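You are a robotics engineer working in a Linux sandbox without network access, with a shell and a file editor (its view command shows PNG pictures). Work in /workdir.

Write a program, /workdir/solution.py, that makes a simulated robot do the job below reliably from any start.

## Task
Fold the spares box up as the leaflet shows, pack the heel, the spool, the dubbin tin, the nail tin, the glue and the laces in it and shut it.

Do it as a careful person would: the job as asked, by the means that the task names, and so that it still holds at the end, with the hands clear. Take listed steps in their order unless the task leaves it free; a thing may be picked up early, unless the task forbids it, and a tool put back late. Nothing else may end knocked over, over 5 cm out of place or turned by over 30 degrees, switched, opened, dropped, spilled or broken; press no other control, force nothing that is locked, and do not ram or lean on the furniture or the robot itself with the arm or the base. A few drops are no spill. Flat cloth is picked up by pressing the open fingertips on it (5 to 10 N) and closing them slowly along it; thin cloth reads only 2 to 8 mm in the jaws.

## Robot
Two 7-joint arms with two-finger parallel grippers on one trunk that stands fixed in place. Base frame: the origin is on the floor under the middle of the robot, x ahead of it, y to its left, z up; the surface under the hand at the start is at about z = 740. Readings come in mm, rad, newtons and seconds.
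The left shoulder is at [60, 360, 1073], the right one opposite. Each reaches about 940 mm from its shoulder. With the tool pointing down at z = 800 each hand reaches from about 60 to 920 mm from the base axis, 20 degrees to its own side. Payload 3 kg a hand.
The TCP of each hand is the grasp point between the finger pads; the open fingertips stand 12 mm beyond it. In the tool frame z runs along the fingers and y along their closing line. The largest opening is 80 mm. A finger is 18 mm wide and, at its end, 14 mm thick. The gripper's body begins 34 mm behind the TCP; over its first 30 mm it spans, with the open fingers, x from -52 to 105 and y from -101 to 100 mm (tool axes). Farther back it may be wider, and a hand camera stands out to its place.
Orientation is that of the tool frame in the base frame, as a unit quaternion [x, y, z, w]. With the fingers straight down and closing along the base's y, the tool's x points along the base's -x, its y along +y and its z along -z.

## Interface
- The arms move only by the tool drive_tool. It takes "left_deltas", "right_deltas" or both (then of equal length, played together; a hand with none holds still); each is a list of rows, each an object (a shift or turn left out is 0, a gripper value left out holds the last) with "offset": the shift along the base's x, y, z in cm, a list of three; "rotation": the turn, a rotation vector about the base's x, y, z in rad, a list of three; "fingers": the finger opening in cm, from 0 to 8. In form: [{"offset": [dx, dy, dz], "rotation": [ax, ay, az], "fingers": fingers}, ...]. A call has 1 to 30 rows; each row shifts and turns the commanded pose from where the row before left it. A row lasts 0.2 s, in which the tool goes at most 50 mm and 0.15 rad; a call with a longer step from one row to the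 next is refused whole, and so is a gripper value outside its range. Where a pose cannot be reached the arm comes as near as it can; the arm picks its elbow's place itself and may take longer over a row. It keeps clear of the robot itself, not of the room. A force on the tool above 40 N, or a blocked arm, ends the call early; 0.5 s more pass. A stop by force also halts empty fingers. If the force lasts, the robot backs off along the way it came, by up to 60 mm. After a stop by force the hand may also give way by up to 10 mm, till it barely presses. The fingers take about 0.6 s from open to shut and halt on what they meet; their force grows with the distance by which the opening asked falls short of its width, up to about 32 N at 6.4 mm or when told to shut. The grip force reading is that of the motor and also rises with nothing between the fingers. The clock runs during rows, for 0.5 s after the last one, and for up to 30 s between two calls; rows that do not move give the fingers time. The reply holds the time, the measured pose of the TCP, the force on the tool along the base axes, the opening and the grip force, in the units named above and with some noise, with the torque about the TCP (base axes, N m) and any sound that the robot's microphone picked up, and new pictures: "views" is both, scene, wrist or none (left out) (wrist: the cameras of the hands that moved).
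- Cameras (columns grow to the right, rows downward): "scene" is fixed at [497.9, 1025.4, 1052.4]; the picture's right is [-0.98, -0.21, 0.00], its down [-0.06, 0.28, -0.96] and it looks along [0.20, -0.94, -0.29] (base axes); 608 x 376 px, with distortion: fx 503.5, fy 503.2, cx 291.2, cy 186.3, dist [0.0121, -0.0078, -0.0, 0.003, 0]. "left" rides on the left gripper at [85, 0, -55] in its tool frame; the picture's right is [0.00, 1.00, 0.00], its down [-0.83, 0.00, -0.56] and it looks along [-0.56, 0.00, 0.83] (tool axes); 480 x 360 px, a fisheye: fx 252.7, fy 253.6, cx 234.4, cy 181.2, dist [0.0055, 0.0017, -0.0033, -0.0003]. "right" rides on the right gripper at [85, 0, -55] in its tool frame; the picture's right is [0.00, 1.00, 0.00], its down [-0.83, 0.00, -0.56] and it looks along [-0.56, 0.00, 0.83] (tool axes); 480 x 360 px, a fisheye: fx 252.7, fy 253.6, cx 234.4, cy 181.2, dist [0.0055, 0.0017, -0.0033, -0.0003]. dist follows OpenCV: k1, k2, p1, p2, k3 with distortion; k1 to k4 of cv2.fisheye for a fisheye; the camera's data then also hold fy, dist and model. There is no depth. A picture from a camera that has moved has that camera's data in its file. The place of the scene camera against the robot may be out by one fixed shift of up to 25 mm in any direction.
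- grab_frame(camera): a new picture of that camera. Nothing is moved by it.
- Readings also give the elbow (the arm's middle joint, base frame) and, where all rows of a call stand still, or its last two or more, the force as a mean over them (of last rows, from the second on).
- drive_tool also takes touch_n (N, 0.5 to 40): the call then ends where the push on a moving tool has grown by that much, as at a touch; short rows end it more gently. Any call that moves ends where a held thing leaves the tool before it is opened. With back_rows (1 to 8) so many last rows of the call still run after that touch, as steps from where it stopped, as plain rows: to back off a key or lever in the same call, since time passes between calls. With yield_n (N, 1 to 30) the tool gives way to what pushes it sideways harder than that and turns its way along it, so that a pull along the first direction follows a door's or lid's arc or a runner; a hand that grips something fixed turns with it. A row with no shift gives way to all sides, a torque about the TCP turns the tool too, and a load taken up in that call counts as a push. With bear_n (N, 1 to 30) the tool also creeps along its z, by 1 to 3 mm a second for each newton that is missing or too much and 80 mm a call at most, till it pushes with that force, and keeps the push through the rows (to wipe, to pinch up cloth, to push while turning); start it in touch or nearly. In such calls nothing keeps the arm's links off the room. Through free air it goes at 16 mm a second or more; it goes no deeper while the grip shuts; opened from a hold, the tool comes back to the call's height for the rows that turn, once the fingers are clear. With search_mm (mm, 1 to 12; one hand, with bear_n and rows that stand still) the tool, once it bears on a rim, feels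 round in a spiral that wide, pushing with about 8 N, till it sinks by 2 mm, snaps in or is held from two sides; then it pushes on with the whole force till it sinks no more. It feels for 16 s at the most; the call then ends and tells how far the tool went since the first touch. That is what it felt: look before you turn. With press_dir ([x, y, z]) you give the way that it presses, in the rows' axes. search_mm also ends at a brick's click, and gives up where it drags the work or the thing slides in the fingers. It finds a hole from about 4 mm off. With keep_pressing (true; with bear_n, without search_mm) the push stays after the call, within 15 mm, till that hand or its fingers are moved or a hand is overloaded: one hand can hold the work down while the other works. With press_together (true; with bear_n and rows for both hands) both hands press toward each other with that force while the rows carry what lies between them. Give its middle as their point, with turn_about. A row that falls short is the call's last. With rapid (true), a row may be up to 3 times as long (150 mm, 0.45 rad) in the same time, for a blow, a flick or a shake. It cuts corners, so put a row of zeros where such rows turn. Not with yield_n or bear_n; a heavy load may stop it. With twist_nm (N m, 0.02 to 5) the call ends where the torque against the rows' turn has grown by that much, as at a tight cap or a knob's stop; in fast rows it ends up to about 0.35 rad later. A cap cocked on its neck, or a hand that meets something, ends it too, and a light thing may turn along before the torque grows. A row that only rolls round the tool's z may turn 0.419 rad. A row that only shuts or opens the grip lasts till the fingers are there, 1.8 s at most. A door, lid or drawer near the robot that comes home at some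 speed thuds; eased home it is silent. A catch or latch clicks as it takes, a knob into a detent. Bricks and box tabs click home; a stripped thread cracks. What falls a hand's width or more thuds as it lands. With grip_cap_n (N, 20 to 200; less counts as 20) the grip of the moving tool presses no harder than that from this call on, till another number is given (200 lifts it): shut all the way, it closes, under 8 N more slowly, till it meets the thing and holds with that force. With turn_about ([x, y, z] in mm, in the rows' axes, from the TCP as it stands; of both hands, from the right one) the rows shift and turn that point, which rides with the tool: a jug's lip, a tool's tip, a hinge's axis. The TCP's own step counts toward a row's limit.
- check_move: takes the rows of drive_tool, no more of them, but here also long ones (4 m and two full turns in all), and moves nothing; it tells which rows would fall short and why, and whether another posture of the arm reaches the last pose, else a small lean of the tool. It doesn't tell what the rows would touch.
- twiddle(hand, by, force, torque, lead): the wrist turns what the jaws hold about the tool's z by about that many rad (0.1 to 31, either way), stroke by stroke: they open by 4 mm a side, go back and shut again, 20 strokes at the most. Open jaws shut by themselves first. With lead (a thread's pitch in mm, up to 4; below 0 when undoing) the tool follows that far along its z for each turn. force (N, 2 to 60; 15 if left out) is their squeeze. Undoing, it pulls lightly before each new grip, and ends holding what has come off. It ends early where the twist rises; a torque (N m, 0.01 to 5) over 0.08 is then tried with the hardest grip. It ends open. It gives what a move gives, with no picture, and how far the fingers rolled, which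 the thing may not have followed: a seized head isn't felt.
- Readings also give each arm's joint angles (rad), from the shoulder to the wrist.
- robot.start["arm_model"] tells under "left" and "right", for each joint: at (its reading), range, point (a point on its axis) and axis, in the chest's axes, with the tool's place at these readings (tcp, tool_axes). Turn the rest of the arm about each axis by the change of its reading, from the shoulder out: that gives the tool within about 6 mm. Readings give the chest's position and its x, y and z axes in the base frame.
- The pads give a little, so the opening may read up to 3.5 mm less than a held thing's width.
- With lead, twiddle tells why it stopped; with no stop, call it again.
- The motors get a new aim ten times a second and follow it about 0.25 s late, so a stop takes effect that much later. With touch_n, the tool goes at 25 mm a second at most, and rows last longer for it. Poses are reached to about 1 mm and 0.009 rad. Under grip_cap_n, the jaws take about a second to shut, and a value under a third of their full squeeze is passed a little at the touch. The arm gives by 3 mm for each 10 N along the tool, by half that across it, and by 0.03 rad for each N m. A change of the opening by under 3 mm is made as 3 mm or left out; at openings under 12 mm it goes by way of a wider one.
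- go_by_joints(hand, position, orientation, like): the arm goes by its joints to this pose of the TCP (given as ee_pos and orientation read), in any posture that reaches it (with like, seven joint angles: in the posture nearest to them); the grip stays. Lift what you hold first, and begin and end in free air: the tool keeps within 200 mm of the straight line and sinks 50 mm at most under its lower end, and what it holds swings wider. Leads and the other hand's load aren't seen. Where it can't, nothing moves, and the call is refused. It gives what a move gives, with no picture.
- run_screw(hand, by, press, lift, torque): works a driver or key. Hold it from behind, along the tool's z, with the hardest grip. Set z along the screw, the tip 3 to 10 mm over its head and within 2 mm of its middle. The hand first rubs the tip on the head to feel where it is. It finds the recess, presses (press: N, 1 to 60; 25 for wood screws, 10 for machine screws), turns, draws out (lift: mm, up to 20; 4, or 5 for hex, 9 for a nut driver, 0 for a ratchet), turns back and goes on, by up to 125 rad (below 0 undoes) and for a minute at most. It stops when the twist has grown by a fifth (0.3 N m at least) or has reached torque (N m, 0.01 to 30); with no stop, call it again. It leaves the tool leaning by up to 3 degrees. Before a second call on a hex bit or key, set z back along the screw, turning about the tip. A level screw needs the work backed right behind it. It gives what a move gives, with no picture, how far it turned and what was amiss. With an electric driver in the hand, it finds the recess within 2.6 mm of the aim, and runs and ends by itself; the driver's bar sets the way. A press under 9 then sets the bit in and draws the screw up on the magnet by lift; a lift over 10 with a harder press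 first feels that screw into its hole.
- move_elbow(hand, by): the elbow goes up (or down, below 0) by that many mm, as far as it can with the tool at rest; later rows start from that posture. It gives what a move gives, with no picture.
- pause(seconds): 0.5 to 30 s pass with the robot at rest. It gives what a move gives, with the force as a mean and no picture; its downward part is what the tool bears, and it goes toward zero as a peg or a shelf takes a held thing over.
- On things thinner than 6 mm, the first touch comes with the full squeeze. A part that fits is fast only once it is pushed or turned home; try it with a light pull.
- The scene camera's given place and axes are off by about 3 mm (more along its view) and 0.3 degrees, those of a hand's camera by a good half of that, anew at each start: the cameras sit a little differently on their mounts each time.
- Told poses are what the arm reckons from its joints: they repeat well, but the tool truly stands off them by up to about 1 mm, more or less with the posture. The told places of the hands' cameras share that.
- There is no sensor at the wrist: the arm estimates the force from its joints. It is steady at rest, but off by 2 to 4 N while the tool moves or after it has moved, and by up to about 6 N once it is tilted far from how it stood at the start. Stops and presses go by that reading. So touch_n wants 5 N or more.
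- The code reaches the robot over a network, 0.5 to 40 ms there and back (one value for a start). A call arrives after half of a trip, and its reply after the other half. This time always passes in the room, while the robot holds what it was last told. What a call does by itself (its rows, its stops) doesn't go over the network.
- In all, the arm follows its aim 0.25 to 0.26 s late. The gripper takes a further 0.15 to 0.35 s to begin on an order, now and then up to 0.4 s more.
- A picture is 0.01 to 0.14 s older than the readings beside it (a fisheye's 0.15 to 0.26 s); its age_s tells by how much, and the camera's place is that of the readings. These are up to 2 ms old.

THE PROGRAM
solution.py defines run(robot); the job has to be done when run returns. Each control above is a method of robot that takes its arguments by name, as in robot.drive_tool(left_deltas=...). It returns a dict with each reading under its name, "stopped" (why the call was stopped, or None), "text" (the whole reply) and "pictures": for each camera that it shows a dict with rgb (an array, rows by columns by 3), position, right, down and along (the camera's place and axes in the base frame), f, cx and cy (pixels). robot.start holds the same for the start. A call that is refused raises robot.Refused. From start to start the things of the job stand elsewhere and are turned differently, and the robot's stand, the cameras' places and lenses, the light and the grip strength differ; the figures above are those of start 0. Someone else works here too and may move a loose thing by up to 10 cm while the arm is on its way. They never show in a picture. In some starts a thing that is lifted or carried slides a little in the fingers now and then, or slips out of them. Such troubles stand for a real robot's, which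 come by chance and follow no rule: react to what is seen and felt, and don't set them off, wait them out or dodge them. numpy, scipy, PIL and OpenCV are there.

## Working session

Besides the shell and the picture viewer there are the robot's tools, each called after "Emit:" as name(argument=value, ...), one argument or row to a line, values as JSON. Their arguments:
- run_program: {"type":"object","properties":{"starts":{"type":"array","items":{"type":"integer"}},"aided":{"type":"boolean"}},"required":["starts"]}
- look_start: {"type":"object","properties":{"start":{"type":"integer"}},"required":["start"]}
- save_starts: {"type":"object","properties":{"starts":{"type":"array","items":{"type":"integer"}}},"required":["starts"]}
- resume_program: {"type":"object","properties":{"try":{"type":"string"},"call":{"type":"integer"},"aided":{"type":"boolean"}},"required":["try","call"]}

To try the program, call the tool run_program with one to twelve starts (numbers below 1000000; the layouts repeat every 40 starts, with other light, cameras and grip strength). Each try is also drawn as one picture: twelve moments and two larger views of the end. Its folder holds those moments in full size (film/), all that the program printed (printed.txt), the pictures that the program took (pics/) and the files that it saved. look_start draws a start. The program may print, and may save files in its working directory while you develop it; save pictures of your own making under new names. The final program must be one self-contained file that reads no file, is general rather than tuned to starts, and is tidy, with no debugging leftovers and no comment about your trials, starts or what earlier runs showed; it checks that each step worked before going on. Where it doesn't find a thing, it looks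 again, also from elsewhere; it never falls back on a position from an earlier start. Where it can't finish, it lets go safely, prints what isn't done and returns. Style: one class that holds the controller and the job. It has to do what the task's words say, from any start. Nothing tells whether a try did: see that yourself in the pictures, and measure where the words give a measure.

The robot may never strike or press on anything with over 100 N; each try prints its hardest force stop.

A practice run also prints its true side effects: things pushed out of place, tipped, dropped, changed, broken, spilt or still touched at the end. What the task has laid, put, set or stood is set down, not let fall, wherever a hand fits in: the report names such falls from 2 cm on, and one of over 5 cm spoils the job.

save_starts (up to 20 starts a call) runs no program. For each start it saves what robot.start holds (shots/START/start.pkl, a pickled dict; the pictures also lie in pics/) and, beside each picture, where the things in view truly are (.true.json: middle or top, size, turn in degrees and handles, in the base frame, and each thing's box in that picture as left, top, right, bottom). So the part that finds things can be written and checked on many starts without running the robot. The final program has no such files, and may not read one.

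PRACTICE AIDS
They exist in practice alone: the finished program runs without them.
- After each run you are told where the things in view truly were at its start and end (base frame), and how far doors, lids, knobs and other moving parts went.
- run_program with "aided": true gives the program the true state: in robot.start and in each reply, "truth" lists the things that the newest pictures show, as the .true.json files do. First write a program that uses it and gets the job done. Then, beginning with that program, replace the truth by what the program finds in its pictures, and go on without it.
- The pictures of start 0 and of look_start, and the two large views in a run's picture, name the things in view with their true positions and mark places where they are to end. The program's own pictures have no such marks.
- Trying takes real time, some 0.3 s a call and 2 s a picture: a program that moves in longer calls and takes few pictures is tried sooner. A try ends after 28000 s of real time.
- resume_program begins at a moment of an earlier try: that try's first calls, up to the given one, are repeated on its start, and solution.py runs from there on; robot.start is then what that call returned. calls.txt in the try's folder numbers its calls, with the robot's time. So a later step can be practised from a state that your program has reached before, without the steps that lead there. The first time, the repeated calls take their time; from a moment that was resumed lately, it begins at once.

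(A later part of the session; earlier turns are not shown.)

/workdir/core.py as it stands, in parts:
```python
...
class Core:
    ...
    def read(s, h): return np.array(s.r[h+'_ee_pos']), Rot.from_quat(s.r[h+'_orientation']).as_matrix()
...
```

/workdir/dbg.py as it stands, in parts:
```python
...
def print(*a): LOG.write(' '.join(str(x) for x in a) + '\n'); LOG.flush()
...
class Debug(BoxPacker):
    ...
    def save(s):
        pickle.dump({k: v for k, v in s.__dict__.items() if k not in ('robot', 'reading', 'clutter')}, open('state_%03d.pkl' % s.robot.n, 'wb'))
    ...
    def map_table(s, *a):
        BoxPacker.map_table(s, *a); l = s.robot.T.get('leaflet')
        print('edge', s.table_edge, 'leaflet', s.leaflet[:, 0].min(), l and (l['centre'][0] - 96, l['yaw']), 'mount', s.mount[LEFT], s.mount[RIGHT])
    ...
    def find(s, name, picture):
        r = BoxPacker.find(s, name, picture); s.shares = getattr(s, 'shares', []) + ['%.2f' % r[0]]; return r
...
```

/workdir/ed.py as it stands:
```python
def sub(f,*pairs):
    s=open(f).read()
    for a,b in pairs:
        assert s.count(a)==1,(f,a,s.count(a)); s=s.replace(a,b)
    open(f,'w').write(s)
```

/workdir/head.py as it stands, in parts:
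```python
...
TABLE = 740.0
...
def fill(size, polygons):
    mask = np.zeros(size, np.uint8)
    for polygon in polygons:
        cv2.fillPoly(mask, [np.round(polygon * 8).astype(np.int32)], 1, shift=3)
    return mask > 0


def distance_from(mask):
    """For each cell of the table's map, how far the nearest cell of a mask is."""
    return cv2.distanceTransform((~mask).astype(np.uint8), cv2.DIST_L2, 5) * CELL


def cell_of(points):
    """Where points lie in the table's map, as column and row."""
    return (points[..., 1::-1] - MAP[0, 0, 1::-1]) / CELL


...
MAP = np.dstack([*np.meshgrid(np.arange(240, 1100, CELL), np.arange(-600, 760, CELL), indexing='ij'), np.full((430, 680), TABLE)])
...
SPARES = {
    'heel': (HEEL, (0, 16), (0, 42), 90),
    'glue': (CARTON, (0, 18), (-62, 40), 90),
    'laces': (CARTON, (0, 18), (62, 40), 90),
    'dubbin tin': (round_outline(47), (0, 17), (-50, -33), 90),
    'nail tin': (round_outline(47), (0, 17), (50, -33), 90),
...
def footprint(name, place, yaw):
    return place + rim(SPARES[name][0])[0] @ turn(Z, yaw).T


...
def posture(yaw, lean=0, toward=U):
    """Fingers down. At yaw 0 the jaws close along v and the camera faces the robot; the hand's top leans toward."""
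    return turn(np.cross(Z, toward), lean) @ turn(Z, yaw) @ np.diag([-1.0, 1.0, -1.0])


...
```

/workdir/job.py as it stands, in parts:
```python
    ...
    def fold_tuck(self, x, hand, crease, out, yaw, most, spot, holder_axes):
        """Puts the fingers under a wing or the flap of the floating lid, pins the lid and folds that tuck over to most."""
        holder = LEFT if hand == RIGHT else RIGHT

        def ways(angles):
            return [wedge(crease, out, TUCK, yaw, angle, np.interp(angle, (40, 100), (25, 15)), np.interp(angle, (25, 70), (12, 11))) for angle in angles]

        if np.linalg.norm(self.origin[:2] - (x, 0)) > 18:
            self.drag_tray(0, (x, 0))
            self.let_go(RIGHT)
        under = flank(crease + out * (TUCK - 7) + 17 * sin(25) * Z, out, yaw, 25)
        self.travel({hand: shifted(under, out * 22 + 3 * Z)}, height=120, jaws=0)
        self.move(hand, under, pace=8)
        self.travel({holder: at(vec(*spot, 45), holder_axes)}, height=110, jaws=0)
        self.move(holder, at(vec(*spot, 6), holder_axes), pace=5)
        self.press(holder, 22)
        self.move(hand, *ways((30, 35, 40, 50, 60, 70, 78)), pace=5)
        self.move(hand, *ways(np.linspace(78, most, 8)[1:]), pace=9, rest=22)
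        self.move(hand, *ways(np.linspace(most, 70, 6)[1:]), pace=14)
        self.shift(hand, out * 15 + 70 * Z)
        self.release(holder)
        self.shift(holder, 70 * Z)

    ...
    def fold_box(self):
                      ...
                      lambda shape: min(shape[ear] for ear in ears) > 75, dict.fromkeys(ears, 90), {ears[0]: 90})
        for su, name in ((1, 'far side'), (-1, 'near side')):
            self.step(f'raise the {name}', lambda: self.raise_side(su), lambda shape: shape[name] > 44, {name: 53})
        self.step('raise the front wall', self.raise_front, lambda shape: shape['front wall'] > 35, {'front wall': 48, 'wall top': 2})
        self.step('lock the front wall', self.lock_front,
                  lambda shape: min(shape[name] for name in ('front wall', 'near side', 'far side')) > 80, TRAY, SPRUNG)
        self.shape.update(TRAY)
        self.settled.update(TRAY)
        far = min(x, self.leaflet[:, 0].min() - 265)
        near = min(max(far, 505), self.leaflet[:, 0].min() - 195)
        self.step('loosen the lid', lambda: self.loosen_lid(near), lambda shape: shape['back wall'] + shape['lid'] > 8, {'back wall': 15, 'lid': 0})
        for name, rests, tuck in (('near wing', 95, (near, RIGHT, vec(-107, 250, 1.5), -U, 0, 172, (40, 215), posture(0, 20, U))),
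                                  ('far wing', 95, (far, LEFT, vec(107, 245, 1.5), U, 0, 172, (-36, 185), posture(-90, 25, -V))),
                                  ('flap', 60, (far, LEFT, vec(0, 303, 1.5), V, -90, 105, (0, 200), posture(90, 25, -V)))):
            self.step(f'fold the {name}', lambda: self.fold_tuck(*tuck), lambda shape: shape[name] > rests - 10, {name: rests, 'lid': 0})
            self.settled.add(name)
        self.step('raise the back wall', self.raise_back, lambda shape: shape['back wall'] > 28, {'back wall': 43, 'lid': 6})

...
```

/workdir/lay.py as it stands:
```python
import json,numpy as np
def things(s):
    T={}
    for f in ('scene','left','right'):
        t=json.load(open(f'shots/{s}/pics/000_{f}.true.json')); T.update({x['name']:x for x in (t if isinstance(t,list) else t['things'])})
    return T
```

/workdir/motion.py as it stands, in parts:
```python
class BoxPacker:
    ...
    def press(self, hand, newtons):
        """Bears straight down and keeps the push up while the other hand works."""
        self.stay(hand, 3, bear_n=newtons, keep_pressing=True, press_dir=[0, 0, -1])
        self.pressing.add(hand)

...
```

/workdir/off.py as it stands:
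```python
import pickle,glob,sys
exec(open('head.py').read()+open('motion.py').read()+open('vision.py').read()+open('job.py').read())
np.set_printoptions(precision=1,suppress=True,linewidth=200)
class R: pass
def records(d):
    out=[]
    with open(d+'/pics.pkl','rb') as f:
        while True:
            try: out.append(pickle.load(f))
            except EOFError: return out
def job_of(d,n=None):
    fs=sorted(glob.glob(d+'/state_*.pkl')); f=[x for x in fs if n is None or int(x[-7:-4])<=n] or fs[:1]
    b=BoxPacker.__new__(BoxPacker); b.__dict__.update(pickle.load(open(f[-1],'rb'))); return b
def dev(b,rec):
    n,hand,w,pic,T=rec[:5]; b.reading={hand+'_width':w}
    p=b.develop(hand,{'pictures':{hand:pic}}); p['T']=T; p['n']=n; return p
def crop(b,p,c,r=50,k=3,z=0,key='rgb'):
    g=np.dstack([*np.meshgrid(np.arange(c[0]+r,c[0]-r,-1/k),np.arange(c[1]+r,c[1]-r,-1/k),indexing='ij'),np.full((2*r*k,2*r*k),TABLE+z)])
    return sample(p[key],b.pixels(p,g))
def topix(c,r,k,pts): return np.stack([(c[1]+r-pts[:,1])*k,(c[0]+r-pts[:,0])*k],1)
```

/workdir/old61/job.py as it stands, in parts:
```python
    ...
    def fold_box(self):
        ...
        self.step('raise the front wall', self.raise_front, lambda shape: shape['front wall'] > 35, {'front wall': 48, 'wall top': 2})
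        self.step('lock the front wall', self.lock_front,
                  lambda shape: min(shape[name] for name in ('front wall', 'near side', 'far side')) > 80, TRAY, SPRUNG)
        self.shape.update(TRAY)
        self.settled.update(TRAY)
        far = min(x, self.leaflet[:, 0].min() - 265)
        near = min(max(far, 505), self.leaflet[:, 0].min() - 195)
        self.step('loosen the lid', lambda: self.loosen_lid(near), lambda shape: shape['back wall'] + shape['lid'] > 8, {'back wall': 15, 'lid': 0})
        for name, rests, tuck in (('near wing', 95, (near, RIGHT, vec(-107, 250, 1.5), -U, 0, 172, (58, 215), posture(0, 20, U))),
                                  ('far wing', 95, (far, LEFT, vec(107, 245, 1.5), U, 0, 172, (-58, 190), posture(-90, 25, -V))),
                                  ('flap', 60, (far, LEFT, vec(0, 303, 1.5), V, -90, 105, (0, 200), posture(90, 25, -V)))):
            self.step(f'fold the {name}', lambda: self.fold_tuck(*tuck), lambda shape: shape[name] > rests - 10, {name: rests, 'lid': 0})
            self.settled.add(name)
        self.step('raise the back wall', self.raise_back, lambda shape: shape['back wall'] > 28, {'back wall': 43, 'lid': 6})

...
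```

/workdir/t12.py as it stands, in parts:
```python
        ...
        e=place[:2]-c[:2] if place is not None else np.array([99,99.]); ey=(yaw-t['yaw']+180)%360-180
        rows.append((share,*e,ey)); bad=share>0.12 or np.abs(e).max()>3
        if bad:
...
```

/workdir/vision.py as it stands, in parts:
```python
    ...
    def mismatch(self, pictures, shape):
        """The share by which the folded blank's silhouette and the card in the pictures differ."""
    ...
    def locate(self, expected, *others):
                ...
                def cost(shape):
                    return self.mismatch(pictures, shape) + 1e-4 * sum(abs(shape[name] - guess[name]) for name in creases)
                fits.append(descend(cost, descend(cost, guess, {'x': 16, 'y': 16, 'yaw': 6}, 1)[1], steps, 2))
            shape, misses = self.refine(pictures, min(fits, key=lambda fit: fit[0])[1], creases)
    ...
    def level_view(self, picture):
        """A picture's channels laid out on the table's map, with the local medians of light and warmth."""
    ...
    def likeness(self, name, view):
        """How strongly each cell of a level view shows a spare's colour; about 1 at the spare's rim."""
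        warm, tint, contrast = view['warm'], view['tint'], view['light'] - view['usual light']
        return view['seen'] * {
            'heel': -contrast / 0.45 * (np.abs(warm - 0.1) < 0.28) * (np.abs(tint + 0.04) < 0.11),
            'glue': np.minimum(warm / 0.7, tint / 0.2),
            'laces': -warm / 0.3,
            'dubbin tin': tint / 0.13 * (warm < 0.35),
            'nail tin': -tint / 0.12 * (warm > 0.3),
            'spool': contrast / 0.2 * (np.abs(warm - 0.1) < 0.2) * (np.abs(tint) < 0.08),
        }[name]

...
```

```bash
cd /workdir && python3 - <<'E'
from ed import sub
sub('job.py',("np.interp(angle, (25, 70), (12, 11))) for angle in angles]","np.interp(angle, (25, 70, 95, 150), (12, 12, 9, 12))) for angle in angles]"),
("(40, 215), posture(0, 20, U)","(58, 215), posture(0, 20, U)"),("(-36, 185), posture(-90, 25, -V)","(-56, 192), posture(-90, 25, -V)"),
("self.press(holder, 22)","self.press(holder, 21)"),
("""        far = min(x, self.leaflet[:, 0].min() - 265)
        near = min(max(far, 505), self.leaflet[:, 0].min() - 195)
""","""        far = min(max(x, self.table_edge + 112), self.leaflet[:, 0].min() - 265)
        near = min(np.clip(far, 505, 560), self.leaflet[:, 0].min() - 195)
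"""))
E
time python3 kin.py "[(448,844,654),(252,676,475),(300,756,494),(498,890,690)]" . | grep "==\|wing\|flap\|back wall\|shut\|look" | cut -c1-200; python3 lay.py 2>&1 | head -50 | cut -c1-150
```

```text
== 448 844 [583.   0. 740.]
   look                   limit 2 photograph:556 right q7 | clear 9 photograph:556 fore-j7
   fold the near wing     clear 14 fold_tuck:1110 fore-j7
   fold the far wing      clear 16 fold_tuck:1110 hand-hand
== 252 676 [411.   0. 740.]
   look                   limit 0 photograph:556 left q4 | wristx 231 photograph:556 right
   fold the near wing     limit 4 fold_tuck:1104 right q7 | wristx 240 fold_tuck:1104 right | clear 8 fold_tuck:1110 w6-w6
   fold the far wing      clear 16 fold_tuck:1110 hand-hand
== 300 756 [505.   0. 740.]
   look                   limit 2 photograph:556 right q7
   fold the near wing     limit 6 fold_tuck:1104 right q7 | clear 10 fold_tuck:1110 w6-w6
   fold the far wing      limit 9 fold_tuck:1106 right q7 | leaf 24 fold_tuck:1104 left | clear 16 fold_tuck:1110 hand-hand
== 498 890 [633.   0. 740.]
   look                   limit 5 photograph:556 right q7 | clear 9 photograph:556 fore-j7
   fold the near wing     clear 14 fold_tuck:1110 fore-j7
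   fold the far wing      clear 16 fold_tuck:1110 hand-hand
real	0m17.890s
user	0m18.045s
sys	0m0.044s
```

```bash
cd /workdir && python3 - <<'E'
from ed import sub
sub('vision.py',("""                    return self.mismatch(pictures, shape) + 1e-4 * sum(abs(shape[name] - guess[name]) for name in creases)
""","""                    strain = sum(abs(shape[name] - guess[name]) + 20 * max(-4 - shape[name], 0) for name in creases)
                    return self.mismatch(pictures, shape) + 1e-4 * strain
"""))
E
cat > t13.py <<'E'
# channel values inside/outside a spare (truth footprint) in close-ups: t13.py name
exec(open('off.py').read())
name=sys.argv[1]
for d in sorted(glob.glob('runs/05[67]*')+glob.glob('runs/06*')):
    try: recs=records(d)
    except Exception: continue
    k=0; seen=set()
    for r in recs:
        t=r[4].get(name)
        if r[1]!='right' or not t or t['n']!=r[0]: continue
        c=np.array(t['centre']); cam=np.array(r[3]['position'])
        if np.linalg.norm(c[:2]-cam[:2]-(0,85))>(110 if c[0]>780 else 40) or cam[2]>1000: continue
        key=tuple((c[:2]//30).astype(int))
        if key in seen: continue
        seen.add(key)
        b=job_of(d)
        if b.table_edge is None: continue
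        p=dev(b,r); v=b.level_view(p)
        fp=footprint(name,c,t['yaw']); top=cam+(fp+(0,0,SPARES[name][1][1]/2)-cam)*(cam[2]-TABLE)/(cam[2]-c[2]-SPARES[name][1][1]/2)
        m=fill(MAP.shape[:2],[cell_of(top)]); dist=distance_from(m); inn=distance_from(~m)>5; ring=(dist>12)&(dist<22)&v['seen']
        f=lambda a,m:'%5.2f±%.2f'%(np.median(a[m]),np.median(np.abs(a[m]-np.median(a[m])))*1.5)
        print(d[5:],r[0],'in: L',f(v['light']-v['usual light'],inn),'W',f(v['warm'],inn),'T',f(v['tint'],inn),'| out: L',f(v['light']-v['usual light'],ring),'W',f(v['warm'],ring),'T',f(v['tint'],ring),'uw %.2f'%np.median(v['usual warm'][inn]))
E
python3 t13.py heel
```

```text
056_start30 47 in: L -0.58±0.06 W  0.10±0.01 T -0.04±0.01 | out: L  0.01±0.11 W  0.01±0.01 T  0.00±0.00 uw 0.01
056_start30 58 in: L -0.80±0.02 W  0.11±0.01 T -0.05±0.01 | out: L -0.02±0.06 W -0.00±0.01 T  0.00±0.00 uw -0.00
056_start30 289 in: L -0.41±0.10 W  0.12±0.01 T -0.05±0.01 | out: L  0.01±0.11 W  0.51±0.02 T  0.04±0.01 uw 0.49
057_start20 19 in: L -0.73±0.04 W  0.13±0.01 T -0.05±0.01 | out: L -0.01±0.05 W  0.00±0.01 T  0.00±0.00 uw -0.00
057_start29 47 in: L -0.65±0.05 W  0.10±0.01 T -0.04±0.01 | out: L -0.05±0.08 W -0.00±0.01 T  0.00±0.01 uw -0.01
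057_start29 58 in: L -0.57±0.04 W  0.11±0.02 T -0.04±0.01 | out: L  0.01±0.08 W -0.00±0.02 T -0.00±0.01 uw -0.00
057_start32 8 in: L -0.57±0.04 W  0.10±0.01 T -0.04±0.01 | out: L -0.03±0.06 W  0.00±0.01 T  0.00±0.00 uw -0.00
057_start32 19 in: L -0.57±0.07 W  0.10±0.01 T -0.04±0.01 | out: L -0.04±0.07 W  0.01±0.01 T  0.00±0.00 uw 0.01
057_start34 8 in: L -0.64±0.05 W  0.09±0.01 T -0.04±0.01 | out: L -0.01±0.07 W  0.01±0.02 T  0.00±0.01 uw 0.01
057_start34 19 in: L -0.63±0.05 W  0.09±0.01 T -0.05±0.01 | out: L -0.01±0.04 W  0.01±0.01 T -0.00±0.01 uw 0.00
057_start35 47 in: L -0.70±0.12 W  0.10±0.02 T -0.04±0.02 | out: L -0.08±0.09 W -0.00±0.01 T  0.00±0.01 uw -0.00
057_start35 58 in: L -0.58±0.08 W  0.09±0.02 T -0.04±0.01 | out: L -0.02±0.08 W  0.00±0.01 T  0.00±0.01 uw 0.01
060_start1 60 in: L -0.71±0.12 W  0.10±0.02 T -0.04±0.01 | out: L -0.06±0.16 W  0.01±0.02 T  0.00±0.01 uw 0.07
060_start1 71 in: L -0.51±0.08 W  0.10±0.01 T -0.04±0.01 | out: L -0.01±0.06 W  0.02±0.02 T -0.00±0.00 uw 0.02
060_start34 8 in: L -0.64±0.05 W  0.09±0.02 T -0.04±0.01 | out: L -0.01±0.07 W  0.01±0.02 T  0.00±0.01 uw 0.01
060_start34 19 in: L -0.65±0.06 W  0.10±0.02 T -0.05±0.01 | out: L -0.01±0.05 W  0.01±0.01 T -0.00±0.01 uw -0.00
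060_start35 34 in: L -0.69±0.10 W  0.10±0.02 T -0.04±0.01 | out: L -0.07±0.09 W -0.00±0.01 T  0.00±0.01 uw -0.00
060_start35 45 in: L -0.66±0.05 W  0.10±0.02 T -0.04±0.01 | out: L -0.01±0.06 W  0.00±0.01 T  0.00±0.01 uw -0.00
061_start0 29 in: L -0.77±0.04 W  0.12±0.01 T -0.05±0.01 | out: L  0.04±0.09 W -0.00±0.01 T -0.00±0.00 uw -0.00
061_start0 307 in: L -0.76±0.04 W  0.11±0.01 T -0.05±0.01 | out: L  0.03±0.06 W  0.00±0.01 T  0.00±0.00 uw -0.01
061_start1 60 in: L -0.70±0.12 W  0.10±0.02 T -0.04±0.01 | out: L -0.05±0.15 W  0.01±0.02 T  0.00±0.01 uw 0.07
061_start1 71 in: L -0.51±0.07 W  0.10±0.01 T -0.04±0.01 | out: L -0.01±0.04 W  0.01±0.02 T -0.00±0.01 uw 0.01
061_start22 347 in: L -0.36±0.10 W  0.11±0.01 T -0.05±0.01 | out: L  0.06±0.13 W  0.50±0.03 T  0.04±0.01 uw 0.49
061_start34 8 in: L -0.64±0.05 W  0.09±0.01 T -0.04±0.01 | out: L -0.01±0.06 W  0.01±0.01 T  0.00±0.01 uw 0.01
061_start34 19 in: L -0.64±0.07 W  0.09±0.01 T -0.05±0.01 | out: L -0.00±0.06 W  0.01±0.01 T -0.00±0.01 uw -0.00
061_start34 353 in: L -0.33±0.08 W  0.11±0.02 T -0.04±0.01 | out: L  0.04±0.11 W  0.52±0.03 T  0.04±0.01 uw 0.50
061_start35 47 in: L -0.70±0.11 W  0.10±0.02 T -0.04±0.02 | out: L -0.07±0.09 W -0.00±0.01 T  0.00±0.01 uw 0.00
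061_start35 58 in: L -0.58±0.09 W  0.10±0.02 T -0.04±0.01 | out: L -0.02±0.04 W -0.00±0.01 T -0.00±0.01 uw -0.01
061_start8 9 in: L -0.55±0.05 W  0.10±0.01 T -0.04±0.01 | out: L  0.00±0.11 W  0.00±0.01 T  0.00±0.01 uw -0.00
061_start8 20 in: L -0.56±0.07 W  0.10±0.01 T -0.04±0.01 | out: L -0.00±0.05 W  0.00±0.01 T  0.00±0.01 uw -0.00
061_start8 343 in: L -0.38±0.14 W  0.12±0.02 T -0.04±0.01 | out: L  0.01±0.14 W  0.50±0.02 T  0.04±0.01 uw 0.49
```

```bash
cd /workdir && sed -i "s/glob.glob('runs\/05\[67\]\*')+glob.glob('runs\/06\*')/glob.glob('runs\/05[67]*')+glob.glob('runs\/0[6-9]*')/" t12.py && python3 t12.py heel | tail -3; python3 - <<'E'
from ed import sub
sub('vision.py',("""-contrast / 0.45 * (np.abs(warm - 0.1) < 0.28) * (np.abs(tint + 0.04) < 0.11),""","""np.minimum(cv2.blur(0.08 * warm - tint, (3, 3)) / 0.026, -contrast / 0.1) * (np.abs(warm - 0.15) < 0.2),"""))
E
python3 t12.py heel | tail -12
```

```text
061_start34 19 0.05 [ 0.8 -3.2] 1 [ 468. -244.  748.]
061_start35 47 0.06 [ 1.1 -3.5] 1 [659. -79. 748.]
34 share med/max 0.06 0.29 err med [ 0.7 -2.4] max [5.9 5.2] yaw>20 2
061_start1 60 0.06 [-0.5  3.3] 2 [563.  18. 751.]
061_start22 347 0.10 [0.1 3. ] 6 [414.  41. 751.]
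061_start22 354 0.07 [-0.4  3.5] 2 [414.  41. 751.]
34 share med/max 0.06 0.1 err med [-0.1  0.3] max [2.5 3.5] yaw>20 2
```

```bash
cd /workdir && sed -i 's/bad=share>0.12 or np.abs(e).max()>3/bad=share>0.12 or np.abs(e).max()>3 or (abs(ey)>20 and name=="heel")/' t12.py && python3 t12.py heel | tail; for n in glue laces "dubbin tin" "nail tin" spool; do echo $n; cp /tmp/a.png /tmp/heel.png 2>/dev/null; python3 t12.py "$n" | tail -4 | cut -c1-120; done; python3 t12.py heel >/dev/null
```

```text
057_start29 47 0.07 [-0.8  3. ] -93 [739. -12. 748.]
061_start1 60 0.06 [-0.5  3.3] 2 [563.  18. 751.]
061_start22 347 0.10 [0.1 3. ] 6 [414.  41. 751.]
061_start22 354 0.07 [-0.4  3.5] 2 [414.  41. 751.]
061_start34 342 0.08 [ 0.8 -0.1] 91 [ 468. -244.  748.]
34 share med/max 0.06 0.1 err med [-0.1  0.3] max [2.5 3.5] yaw>20 2
glue
35 share med/max 0.05 0.09 err med [ 0.5 -0.8] max [2.3 2.6] yaw>20 13
laces
26 share med/max 0.04 0.07 err med [ 0.3 -0.5] max [1.4 2.6] yaw>20 17
dubbin tin
40 share med/max 0.06 0.09 err med [ 0.4 -0.7] max [2.  2.1] yaw>20 37
nail tin
061_start8 415 0.08 [0.6 3.5] 168 [594. -35. 751.]
33 share med/max 0.06 0.08 err med [ 0.5 -0.7] max [2.3 3.5] yaw>20 33
spool
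32 share med/max 0.03 0.1 err med [-0.1 -0.2] max [1.7 2. ] yaw>20 28
```

View /tmp/a.png

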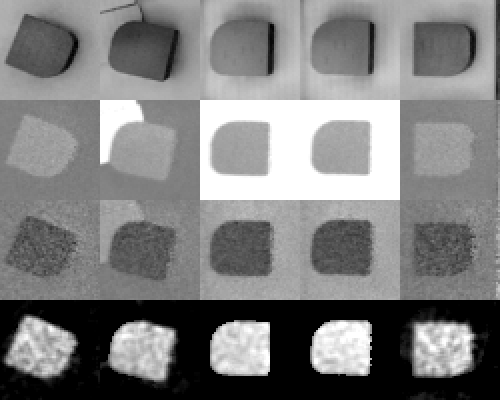

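```bash
cd /workdir && cat t8.py | head -40; ls runs | cut -d_ -f1 | uniq -c | tail -9; ls runs/*/pics.pkl | wc -l
```

```text
exec(open('off.py').read())
import time
for d in sys.argv[1:]:
    t0=time.time(); b=job_of(d); rs=records(d); P=[dev(b,r) for r in rs]; b.map_table(P[2],P[3]); T=P[-1]['T']; msg=[]
    for i,n in enumerate(SPARES):
      for tag,ps in (('w',[P[3],P[5],P[1],P[2]]),('c',[P[6+i]])):
        s,p,y=min((b.find(n,p) for p in ps),key=lambda f:f[0])
        e=p[:2]-T[n]['centre'][:2] if p is not None else vec(99,99); m=360 if n=='heel' else 180; ey=(y-T[n]['yaw']+m/2)%m-m/2
        if s>.14 or np.linalg.norm(e)>(6 if tag=='w' else 3.5) or (n in('heel','glue','laces') and abs(ey)>4): msg.append('%s %s %.2f e%s y%.0f'%(tag,n,s,e,ey))
    print(d[9:],b.table_edge,b.leaflet[:2].ravel().round(),msg,'%.0fs'%(time.time()-t0))
      1 053
      1 054
      8 055
      2 056
      8 057
      3 058
      1 059
      6 060
      8 061
35
```

```bash
cd /workdir && cat > t14.py <<'E'
# survey-picture fits: t14.py name
exec(open('off.py').read())
n=sys.argv[1]; seen=set()
for d in sorted(glob.glob('runs/05[5-9]*')+glob.glob('runs/0[6-9]*'),reverse=True):
    s0=int(d.split('start')[1])
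    if s0 in seen: continue
    try: b=job_of(d); rs=records(d)[:6]
    except Exception: continue
    if len(rs)<6: continue
    seen.add(s0); P=[dev(b,r) for r in rs]; b.map_table(P[2],P[3]); T=P[-1]['T']
    if n not in T: print(s0,'no truth'); continue
    out=[]
    for p in (P[3],P[5],P[1],P[2]):
        s,pl,y=b.find(n,p); out.append('%.2f'%s+(' e%.0f'%np.linalg.norm(pl[:2]-T[n]['centre'][:2]) if pl is not None else ''))
    print(s0,out,T[n]['centre'])
E
python3 t14.py heel
```

```text
8 ['0.05 e1', '1.00', '0.08 e3', '0.09 e182'] [606.0, -110.0, 748.0]
35 ['0.06 e2', '0.06 e2', '0.08 e3', '0.07 e1'] [659.0, -79.0, 748.0]
34 ['0.08 e3', '1.00', '0.05 e3', '0.13 e244'] [468.0, -144.0, 748.0]
22 ['0.05 e1', '1.00', '0.04 e3', '0.06 e2'] [649.0, -127.0, 748.0]
20 ['0.07 e1', '1.00', '0.11 e2', '0.22 e2'] [835.0, -292.0, 748.0]
11 ['0.07 e2', '0.06 e1', '0.09 e2', '0.09 e2'] [811.0, -89.0, 748.0]
1 ['0.09 e4', '0.06 e1', '0.05 e2', '0.07 e4'] [563.0, 18.0, 751.0]
0 ['1.00', '1.00', '1.00', '1.00'] [839.0, -29.0, 748.0]
65 ['0.09 e1', '0.05 e2', '0.07 e4', '0.09 e185'] [661.0, -84.0, 748.0]
25 ['0.08 e0', '0.06 e1', '0.05 e4', '0.06 e2'] [661.0, -84.0, 748.0]
105 ['0.14 e3', '0.06 e2', '0.11 e1', '0.09 e2'] [661.0, -84.0, 748.0]
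32 ['0.09 e3', '1.00', '0.07 e4', '0.11 e7'] [692.0, -114.0, 748.0]
29 ['0.12 e1', '0.06 e0', '0.04 e0', '0.08 e1'] [739.0, -12.0, 748.0]
30 ['0.07 e1', '0.05 e1', '0.06 e6', '0.08 e4'] [706.0, -129.0, 748.0]
24 ['0.06 e3', '1.00', '0.12 e1', '0.11 e3'] [858.0, -163.0, 748.0]
```

```bash
cd /workdir && sed -i 's/b=job_of(d); rs/b=job_of(d,7); rs/' t14.py && sed -i "s/out.append('%.2f'%s+(' e%.0f'%np.linalg.norm(pl\[:2\]-T\[n\]\['centre'\]\[:2\])/out.append('%.2f'%s+(' e%.0f'%np.linalg.norm(pl[:2]-T[n]['centre'][:2])+(str(pl[:2]) if np.linalg.norm(pl[:2]-T[n]['centre'][:2])>20 else '')/" t14.py && python3 t14.py heel | grep -v "xxx" | head -9; python3 - <<'E'
exec(open('/workdir/off.py').read())
from PIL import Image
tiles=[]
for d in ('runs/061_start8','runs/061_start34','runs/061_start0'):
    rs=records(d); tiles.append(rs[2][3]['rgb'])
Image.fromarray(np.hstack(tiles)).save('/tmp/a.png')
E
```

```text
8 ['0.05 e1', '1.00', '0.08 e3', '0.09 e182[ 776.6 -172.9]'] [606.0, -110.0, 748.0]
35 ['0.06 e2', '0.06 e2', '0.08 e3', '0.07 e1'] [659.0, -79.0, 748.0]
34 ['0.08 e3', '1.00', '0.05 e3', '0.13 e244[ 697.6 -227.9]'] [468.0, -144.0, 748.0]
22 ['0.05 e1', '1.00', '0.04 e3', '0.06 e2'] [649.0, -127.0, 748.0]
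20 ['0.07 e1', '1.00', '0.11 e2', '0.22 e2'] [835.0, -292.0, 748.0]
11 ['0.07 e2', '0.06 e1', '0.09 e2', '0.09 e2'] [811.0, -89.0, 748.0]
1 ['0.09 e4', '0.06 e1', '0.05 e2', '0.07 e4'] [563.0, 18.0, 751.0]
0 ['0.10 e1', '0.06 e1', '0.12 e5', '0.11 e8'] [839.0, -29.0, 748.0]
65 ['0.09 e1', '0.05 e2', '0.07 e4', '0.09 e185[ 800.8 -205.2]'] [661.0, -84.0, 748.0]
```

View /tmp/a.png

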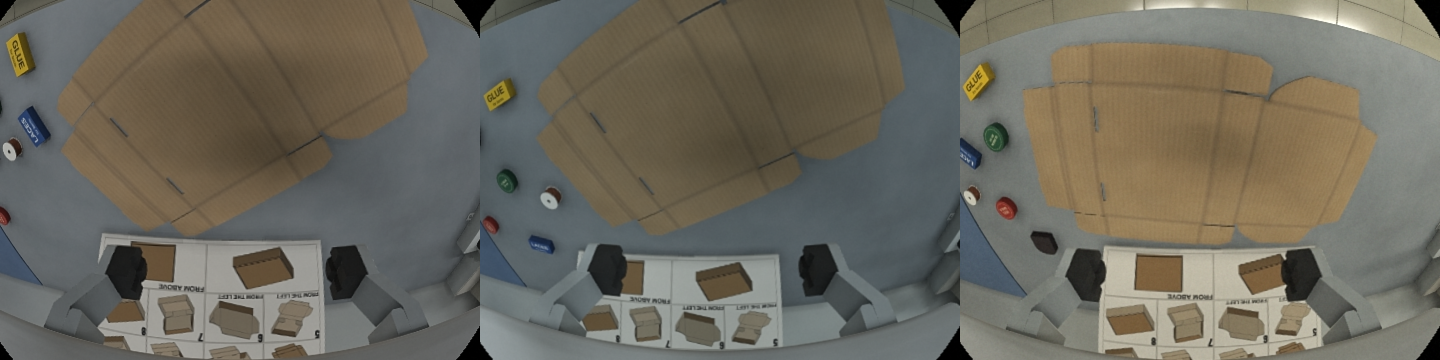

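```bash
cd /workdir && python3 - <<'E'
from ed import sub
sub('vision.py',("""            'heel': np.minimum(cv2.blur(0.08 * warm - tint, (3, 3)) / 0.026, -contrast / 0.1) * (np.abs(warm - 0.15) < 0.2),
""","""            'heel': np.minimum(ruddy / 0.026, -contrast / 0.1) * (np.abs(warm - 0.15) < 0.2) * (cv2.dilate(ruddy, np.ones((9, 9))) < 0.13),
"""),("""        return view['seen'] * {
""","""        ruddy = cv2.blur(0.08 * warm - tint, (3, 3))
        return view['seen'] * {
"""))
E
python3 t14.py heel; python3 t12.py heel | tail -8;  for n in glue laces "dubbin tin" "nail tin" spool; do echo $n; python3 t14.py "$n" | grep "e[0-9][0-9][0-9]*\[" | grep "0\.[01][0-9] e[0-9][0-9]\|0\.2[0-5] e[0-9][0-9]"; done
```

```text
8 ['0.05 e1', '1.00', '0.08 e3', '1.00'] [606.0, -110.0, 748.0]
35 ['0.06 e2', '0.06 e2', '0.08 e3', '0.07 e1'] [659.0, -79.0, 748.0]
34 ['0.08 e3', '1.00', '0.05 e3', '1.00'] [468.0, -144.0, 748.0]
22 ['0.05 e1', '1.00', '0.04 e3', '0.06 e2'] [649.0, -127.0, 748.0]
20 ['0.07 e1', '1.00', '0.11 e2', '0.18 e5'] [835.0, -292.0, 748.0]
11 ['0.07 e2', '0.06 e1', '0.09 e2', '0.09 e2'] [811.0, -89.0, 748.0]
1 ['0.09 e4', '0.06 e1', '0.05 e2', '0.07 e4'] [563.0, 18.0, 751.0]
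0 ['0.10 e1', '0.06 e1', '0.12 e5', '0.11 e8'] [839.0, -29.0, 748.0]
65 ['0.09 e1', '0.05 e2', '0.07 e4', '0.11 e1'] [661.0, -84.0, 748.0]
25 ['0.08 e0', '0.06 e1', '0.05 e4', '0.06 e2'] [661.0, -84.0, 748.0]
105 ['0.14 e3', '0.06 e2', '0.11 e1', '0.09 e2'] [661.0, -84.0, 748.0]
32 ['0.09 e3', '1.00', '0.07 e4', '0.11 e7'] [692.0, -114.0, 748.0]
29 ['0.12 e1', '0.06 e0', '0.04 e0', '0.08 e1'] [739.0, -12.0, 748.0]
30 ['0.07 e1', '0.05 e1', '0.06 e6', '0.08 e4'] [706.0, -129.0, 748.0]
24 ['0.06 e3', '1.00', '0.12 e1', '0.11 e3'] [858.0, -163.0, 748.0]
057_start29 47 0.07 [-0.8  3. ] -93 [739. -12. 748.]
061_start1 60 0.06 [-0.5  3.3] 2 [563.  18. 751.]
061_start22 347 0.10 [0.1 3. ] 6 [414.  41. 751.]
061_start22 354 0.07 [-0.4  3.5] 2 [414.  41. 751.]
061_start34 342 0.08 [ 0.8 -0.1] 91 [ 468. -244.  748.]
34 share med/max 0.06 0.1 err med [-0.1  0.3] max [2.5 3.5] yaw>20 2
glue
laces
dubbin tin
nail tin
spool
35 ['0.03 e2', '1.00', '0.03 e2', '0.23 e264[882.2 -88.2]'] [717.0, -294.0, 751.0]
22 ['0.03 e2', '0.28 e687[1011.7  276.8]', '0.02 e3', '0.17 e450[ 956.8 -269.9]'] [513.0, -196.0, 751.0]
```

```bash
cd /workdir && grep -n "nail tin" runs/061_start22/log.txt | cut -c1-120; awk '$1>=394 && $1<=408' runs/061_start22/trace.txt | cut -c1-140; grep "nail tin" runs/061_start0/log.txt | cut -c1-120;  grep "laces" runs/061_start34/log.txt | cut -c1-120
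```

```text
7:  7 spot nail tin 0.10 1.00 1.00 1.00 [ 371.  -202.8] err [-0.   0.2] 43
64:  396 spot nail tin 0.06 [ 373.3 -203.6] err [ 2.3 -0.6] 43
65:  withdraw 398 RuntimeError('a finger landed on something beside the nail tin')
66:  403 spot nail tin 0.05 [ 435.4 -186.1] err [ 0.4 -0.1] 21
67:  405 spot nail tin 0.05 [ 436.4 -186.5] err [ 1.4 -0.5] 31
68:  416 spot nail tin 0.07 [466.  -31.9] err [1.  2.1] 53
395 796 photograph:556 r [ -47.1 -198.5  129.8] F[ 1.  1. -2.] w79.5  
397 797 pick:768 r [ -44.6 -199.7   46.4] F[ 0. -0. -0.] w62.6  
398 799 pick:769 r [ -44.1 -199.6   29. ] F[1. 0. 1.] w62.6 stopped in row 6 (right hand): the force on the tool changed 
399 800 withdraw:439 r [ -44.1 -199.6   29. ] F[ 1.  1. -1.] w72.6  
400 802 withdraw:440 r [ -45.2 -200.    88.9] F[ 1.  0. -2.] w72.6  
401 803 withdraw:442 r [ -44.6 -240.4  149.9] F[ 0.  0. -2.] w72.6  
402 804 photograph:556 r [ -45.5 -200.2  129.7] F[ 0.  0. -1.] w79.5  
404 806 photograph:556 r [  17.  -183.5  129.9] F[-0.  0. -2.] w79.5  
406 808 pick:768 r [  17.5 -183.7   46. ] F[ 2.  1. -1.] w62.6  
407 809 pick:769 r [  17.8 -183.9   20.1] F[ 1.  0. -1.] w62.6  
408 812 pick:771 r [  17.8 -183.9   20. ] F[ 1.  0. -1.] w45.8  
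  6 spot nail tin 0.07 0.06 0.06 0.07 [745.2 -88.4] err [-0.8 -1.4] 78
  21 spot nail tin 0.05 [746.1 -88.7] err [ 0.1 -1.7] 89
  withdraw 24 RuntimeError('the nail tin was not between the fingers')
  29 spot nail tin 0.04 [ 797.5 -165.3] err [-1.5 -1.3] -78
  31 spot nail tin 0.05 [ 798.8 -165.6] err [-0.2 -1.6] 74
  42 spot nail tin 0.05 [ 785.7 -198.4] err [-0.3 -1.4] -76
Stopped: there is no room to put the heel aside. Not done: pack the heel, pack the glue, pack the laces, pack the dubbin
  6 spot laces 0.06 0.16 0.05 0.05 [743.4 -78. ] err [-1.6 -3. ] -1
  376 spot laces 0.04 [745.2 -75.7] err [ 0.2 -0.7] -1
  withdraw 379 RuntimeError('the laces was not between the fingers')
  384 spot laces 0.04 [ 758.8 -131.3] err [-1.2 -0.3] 1
  386 spot laces 0.03 [ 759.7 -131.4] err [-0.3 -0.4] -1
  397 spot laces 0.05 [570.6  39.6] err [0.6 2.6] -1
```

```bash
cd /workdir && awk '$1>=78 && $1<=122' runs/061_start34/trace.txt | cut -c1-150 | grep -v photograph; grep -A3 "lift the near" runs/061_start34/log.txt | cut -c1-120; grep -B1 "lift the near" runs/061_start34/log.txt | cut -c1-120
```

```text
78 116 clamp_ears:910 l [-144.4  124.9   22.3] F[-0. -0.  1.] w50.5 | r [-143.2 -123.1   21.7] F[ 1.  2. -1.] w49.8  
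79 118 clamp_ears:914 l [-144.1  124.5   15.6] F[-0.  0. -0.] w50.5 stopped in row 5 (left hand): the force on the tool changed  
80 119 clamp_ears:914 r [-143.2 -122.9   15. ] F[ 1.  0. -2.] w49.8 stopped in row 5 (right hand): the force on the tool changed 
81 120 clamp_ears:916 l [-143.6  123.2   16. ] F[-0. -0.  0.] w50.5 | r [-144.1 -123.    15.2] F[ 1.  1. -2.] w49.8  
82 122 clamp_ears:919 l [-143.7  117.5   15.8] F[ 0.  5. -0.] w51.1 | r [-143.9 -118.    15.3] F[ 2. -5.  0.] w50.5  
83 124 clamp_ears:919 l [-143.7  116.7   16. ] F[-0. 11. -0.] w52.0 | r [-143.8 -117.9   15.2] F[  1. -11.   1.] w51.4  
84 125 clamp_ears:919 l [-143.5  116.2   16.2] F[ 0. 16.  0.] w52.6 | r [-142.9 -117.5   15.1] F[  2. -15.   1.] w51.9  
85 126 clamp_ears:919 l [-143.5  116.2   16.2] F[ 0. 16.  0.] w52.6 | r [-142.8 -117.3   15.1] F[  2. -17.   1.] w52.2  
86 127 peel_ears:940 l [-144.   116.1   19.2] F[ 1. 16. -0.] w52.6 | r [-142.7 -116.6   18.1] F[  2. -16.  -0.] w52.2  
87 132 peel_ears:941 l [-122.9   29.    19.7] F[-1.  0. -1.] w50.5 | r [-226.2 -164.8   19.2] F[ 2.  2. -1.] w49.8  
88 139 peel_ears:942 l [-144.4   99.4   46.4] F[1. 0. 0.] w50.5 | r [-144.2  -98.8   46.2] F[-0. -0.  0.] w49.8  
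89 140 peel_ears:943 l [-143.6  126.9   46.9] F[ 0. -2.  0.] w50.5 | r [-144.3 -126.7   46.3] F[ 1.  2. -0.] w49.8  
91 147 untwist:0 left 
94 153 clamp_ears:910 l [-144.9  124.1   21.1] F[ 0. -1.  1.] w50.5 | r [-143.7 -122.7   23.2] F[1. 2. 0.] w50.5  
95 154 clamp_ears:914 l [-144.   124.1   15.6] F[ 1. -1.  1.] w50.5 stopped in row 4 (left hand): the force on the tool changed  
96 156 clamp_ears:914 r [-143.7 -122.7   15.3] F[2. 1. 1.] w50.4 stopped in row 5 (right hand): the force on the tool changed 
97 157 clamp_ears:916 l [-144.   124.    15.7] F[ 0. -1.  0.] w50.5 | r [-143.7 -122.8   15.3] F[2. 1. 1.] w50.5  
98 158 clamp_ears:919 l [-143.6  117.8   15.8] F[ 0.  5. -0.] w51.1 | r [-143.5 -117.2   15. ] F[ 1. -5.  1.] w51.1  
99 160 clamp_ears:919 l [-143.2  116.6   16.1] F[-0. 11.  0.] w51.9 | r [-143.2 -117.3   14.8] F[ -1. -11.   1.] w52.0  
100 162 clamp_ears:919 l [-143.2  116.    16. ] F[ 1. 15.  0.] w52.6 | r [-143.3 -117.2   14.7] F[  0. -15.   1.] w52.5  
101 163 clamp_ears:919 l [-143.2  115.9   16. ] F[ 1. 17.  0.] w52.8 | r [-143.4 -117.    14.7] F[ -2. -17.   2.] w52.8  
102 164 peel_ears:940 l [-143.2  115.9   16. ] F[ 1. 17. -0.] w52.8 | r [-143.  -117.1   18.5] F[  1. -15.   0.] w52.8  
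103 168 peel_ears:941 l [-119.9   30.2   16.2] F[ 8. 16.  0.] w52.9 | r [-226.7 -176.8   17.1] F[ -8. -14.   1.] w52.9  
104 174 peel_ears:942 l [-144.    99.2   43.4] F[-0.  0. -2.] w50.5 | r [-144.1  -99.1   46. ] F[ 0.  1. -1.] w50.5  
105 176 peel_ears:943 l [-143.8  126.7   43.3] F[ 1. -1. -1.] w50.5 | r [-143.8 -127.2   46.4] F[2. 2. 1.] w50.5  
108 183 untwist:0 left 
111 186 clamp_ears:910 l [-143.9  123.6   22.4] F[ 0. -0. -1.] w49.5 | r [-144.  -124.2   21.7] F[-1.  1.  1.] w49.8  
112 188 clamp_ears:914 l [-143.5  124.6   15. ] F[-0.  0.  1.] w49.5 stopped in row 5 (left hand): the force on the tool changed  
113 190 clamp_ears:914 r [-144.  -124.    15.2] F[-0. -0.  1.] w49.8 stopped in row 5 (right hand): the force on the tool changed 
114 191 clamp_ears:916 l [-143.8  122.9   15. ] F[0. 1. 0.] w49.5 | r [-144.1 -123.9   15.3] F[-0. -0.  1.] w49.8  
115 192 clamp_ears:919 l [-143.9  117.7   14.8] F[-0.  8.  1.] w50.5 | r [-143.3 -118.9   14.8] F[-1. -6.  1.] w50.7  
116 194 clamp_ears:919 l [-144.5  116.8   15. ] F[ 1. 15.  1.] w51.4 | r [-143.2 -118.2   14.7] F[ -0. -14.   4.] w51.8  
117 195 clamp_ears:919 l [-144.4  116.5   14.9] F[ 0. 19.  1.] w52.0 | r [-143.2 -118.    14.7] F[  1. -16.   4.] w52.2  
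118 196 peel_ears:940 l [-144.4  116.2   18.3] F[-1. 17.  0.] w51.9 | r [-143.8 -118.    17. ] F[ -0. -16.  -1.] w52.2  
119 202 peel_ears:942 l [-144.5  103.8   51. ] F[-2. 15.  9.] w51.6 | r [-143.4 -106.1   50.3] F[ -4. -17.  11.] w52.4  
120 204 peel_ears:943 l [-143.6  127.9   46.9] F[ 1. -0.  0.] w49.5 | r [-144.1 -128.1   47.3] F[ 1.  2. -0.] w49.8  
STEP lift the near ears 77
93 147s box 493 254 27.2 err -1.0 0.5 0.2 n195 m0.14 
  MISS call 106 left 4 every row is in reach
110 183s box 517 113 -0.5 err -0.3 -1.0 0.5 n231 m0.22 
77 110s box 494 252 28.0 err 0.2 -0.8 -0.0 n242 m0.23 
STEP lift the near ears 77
```

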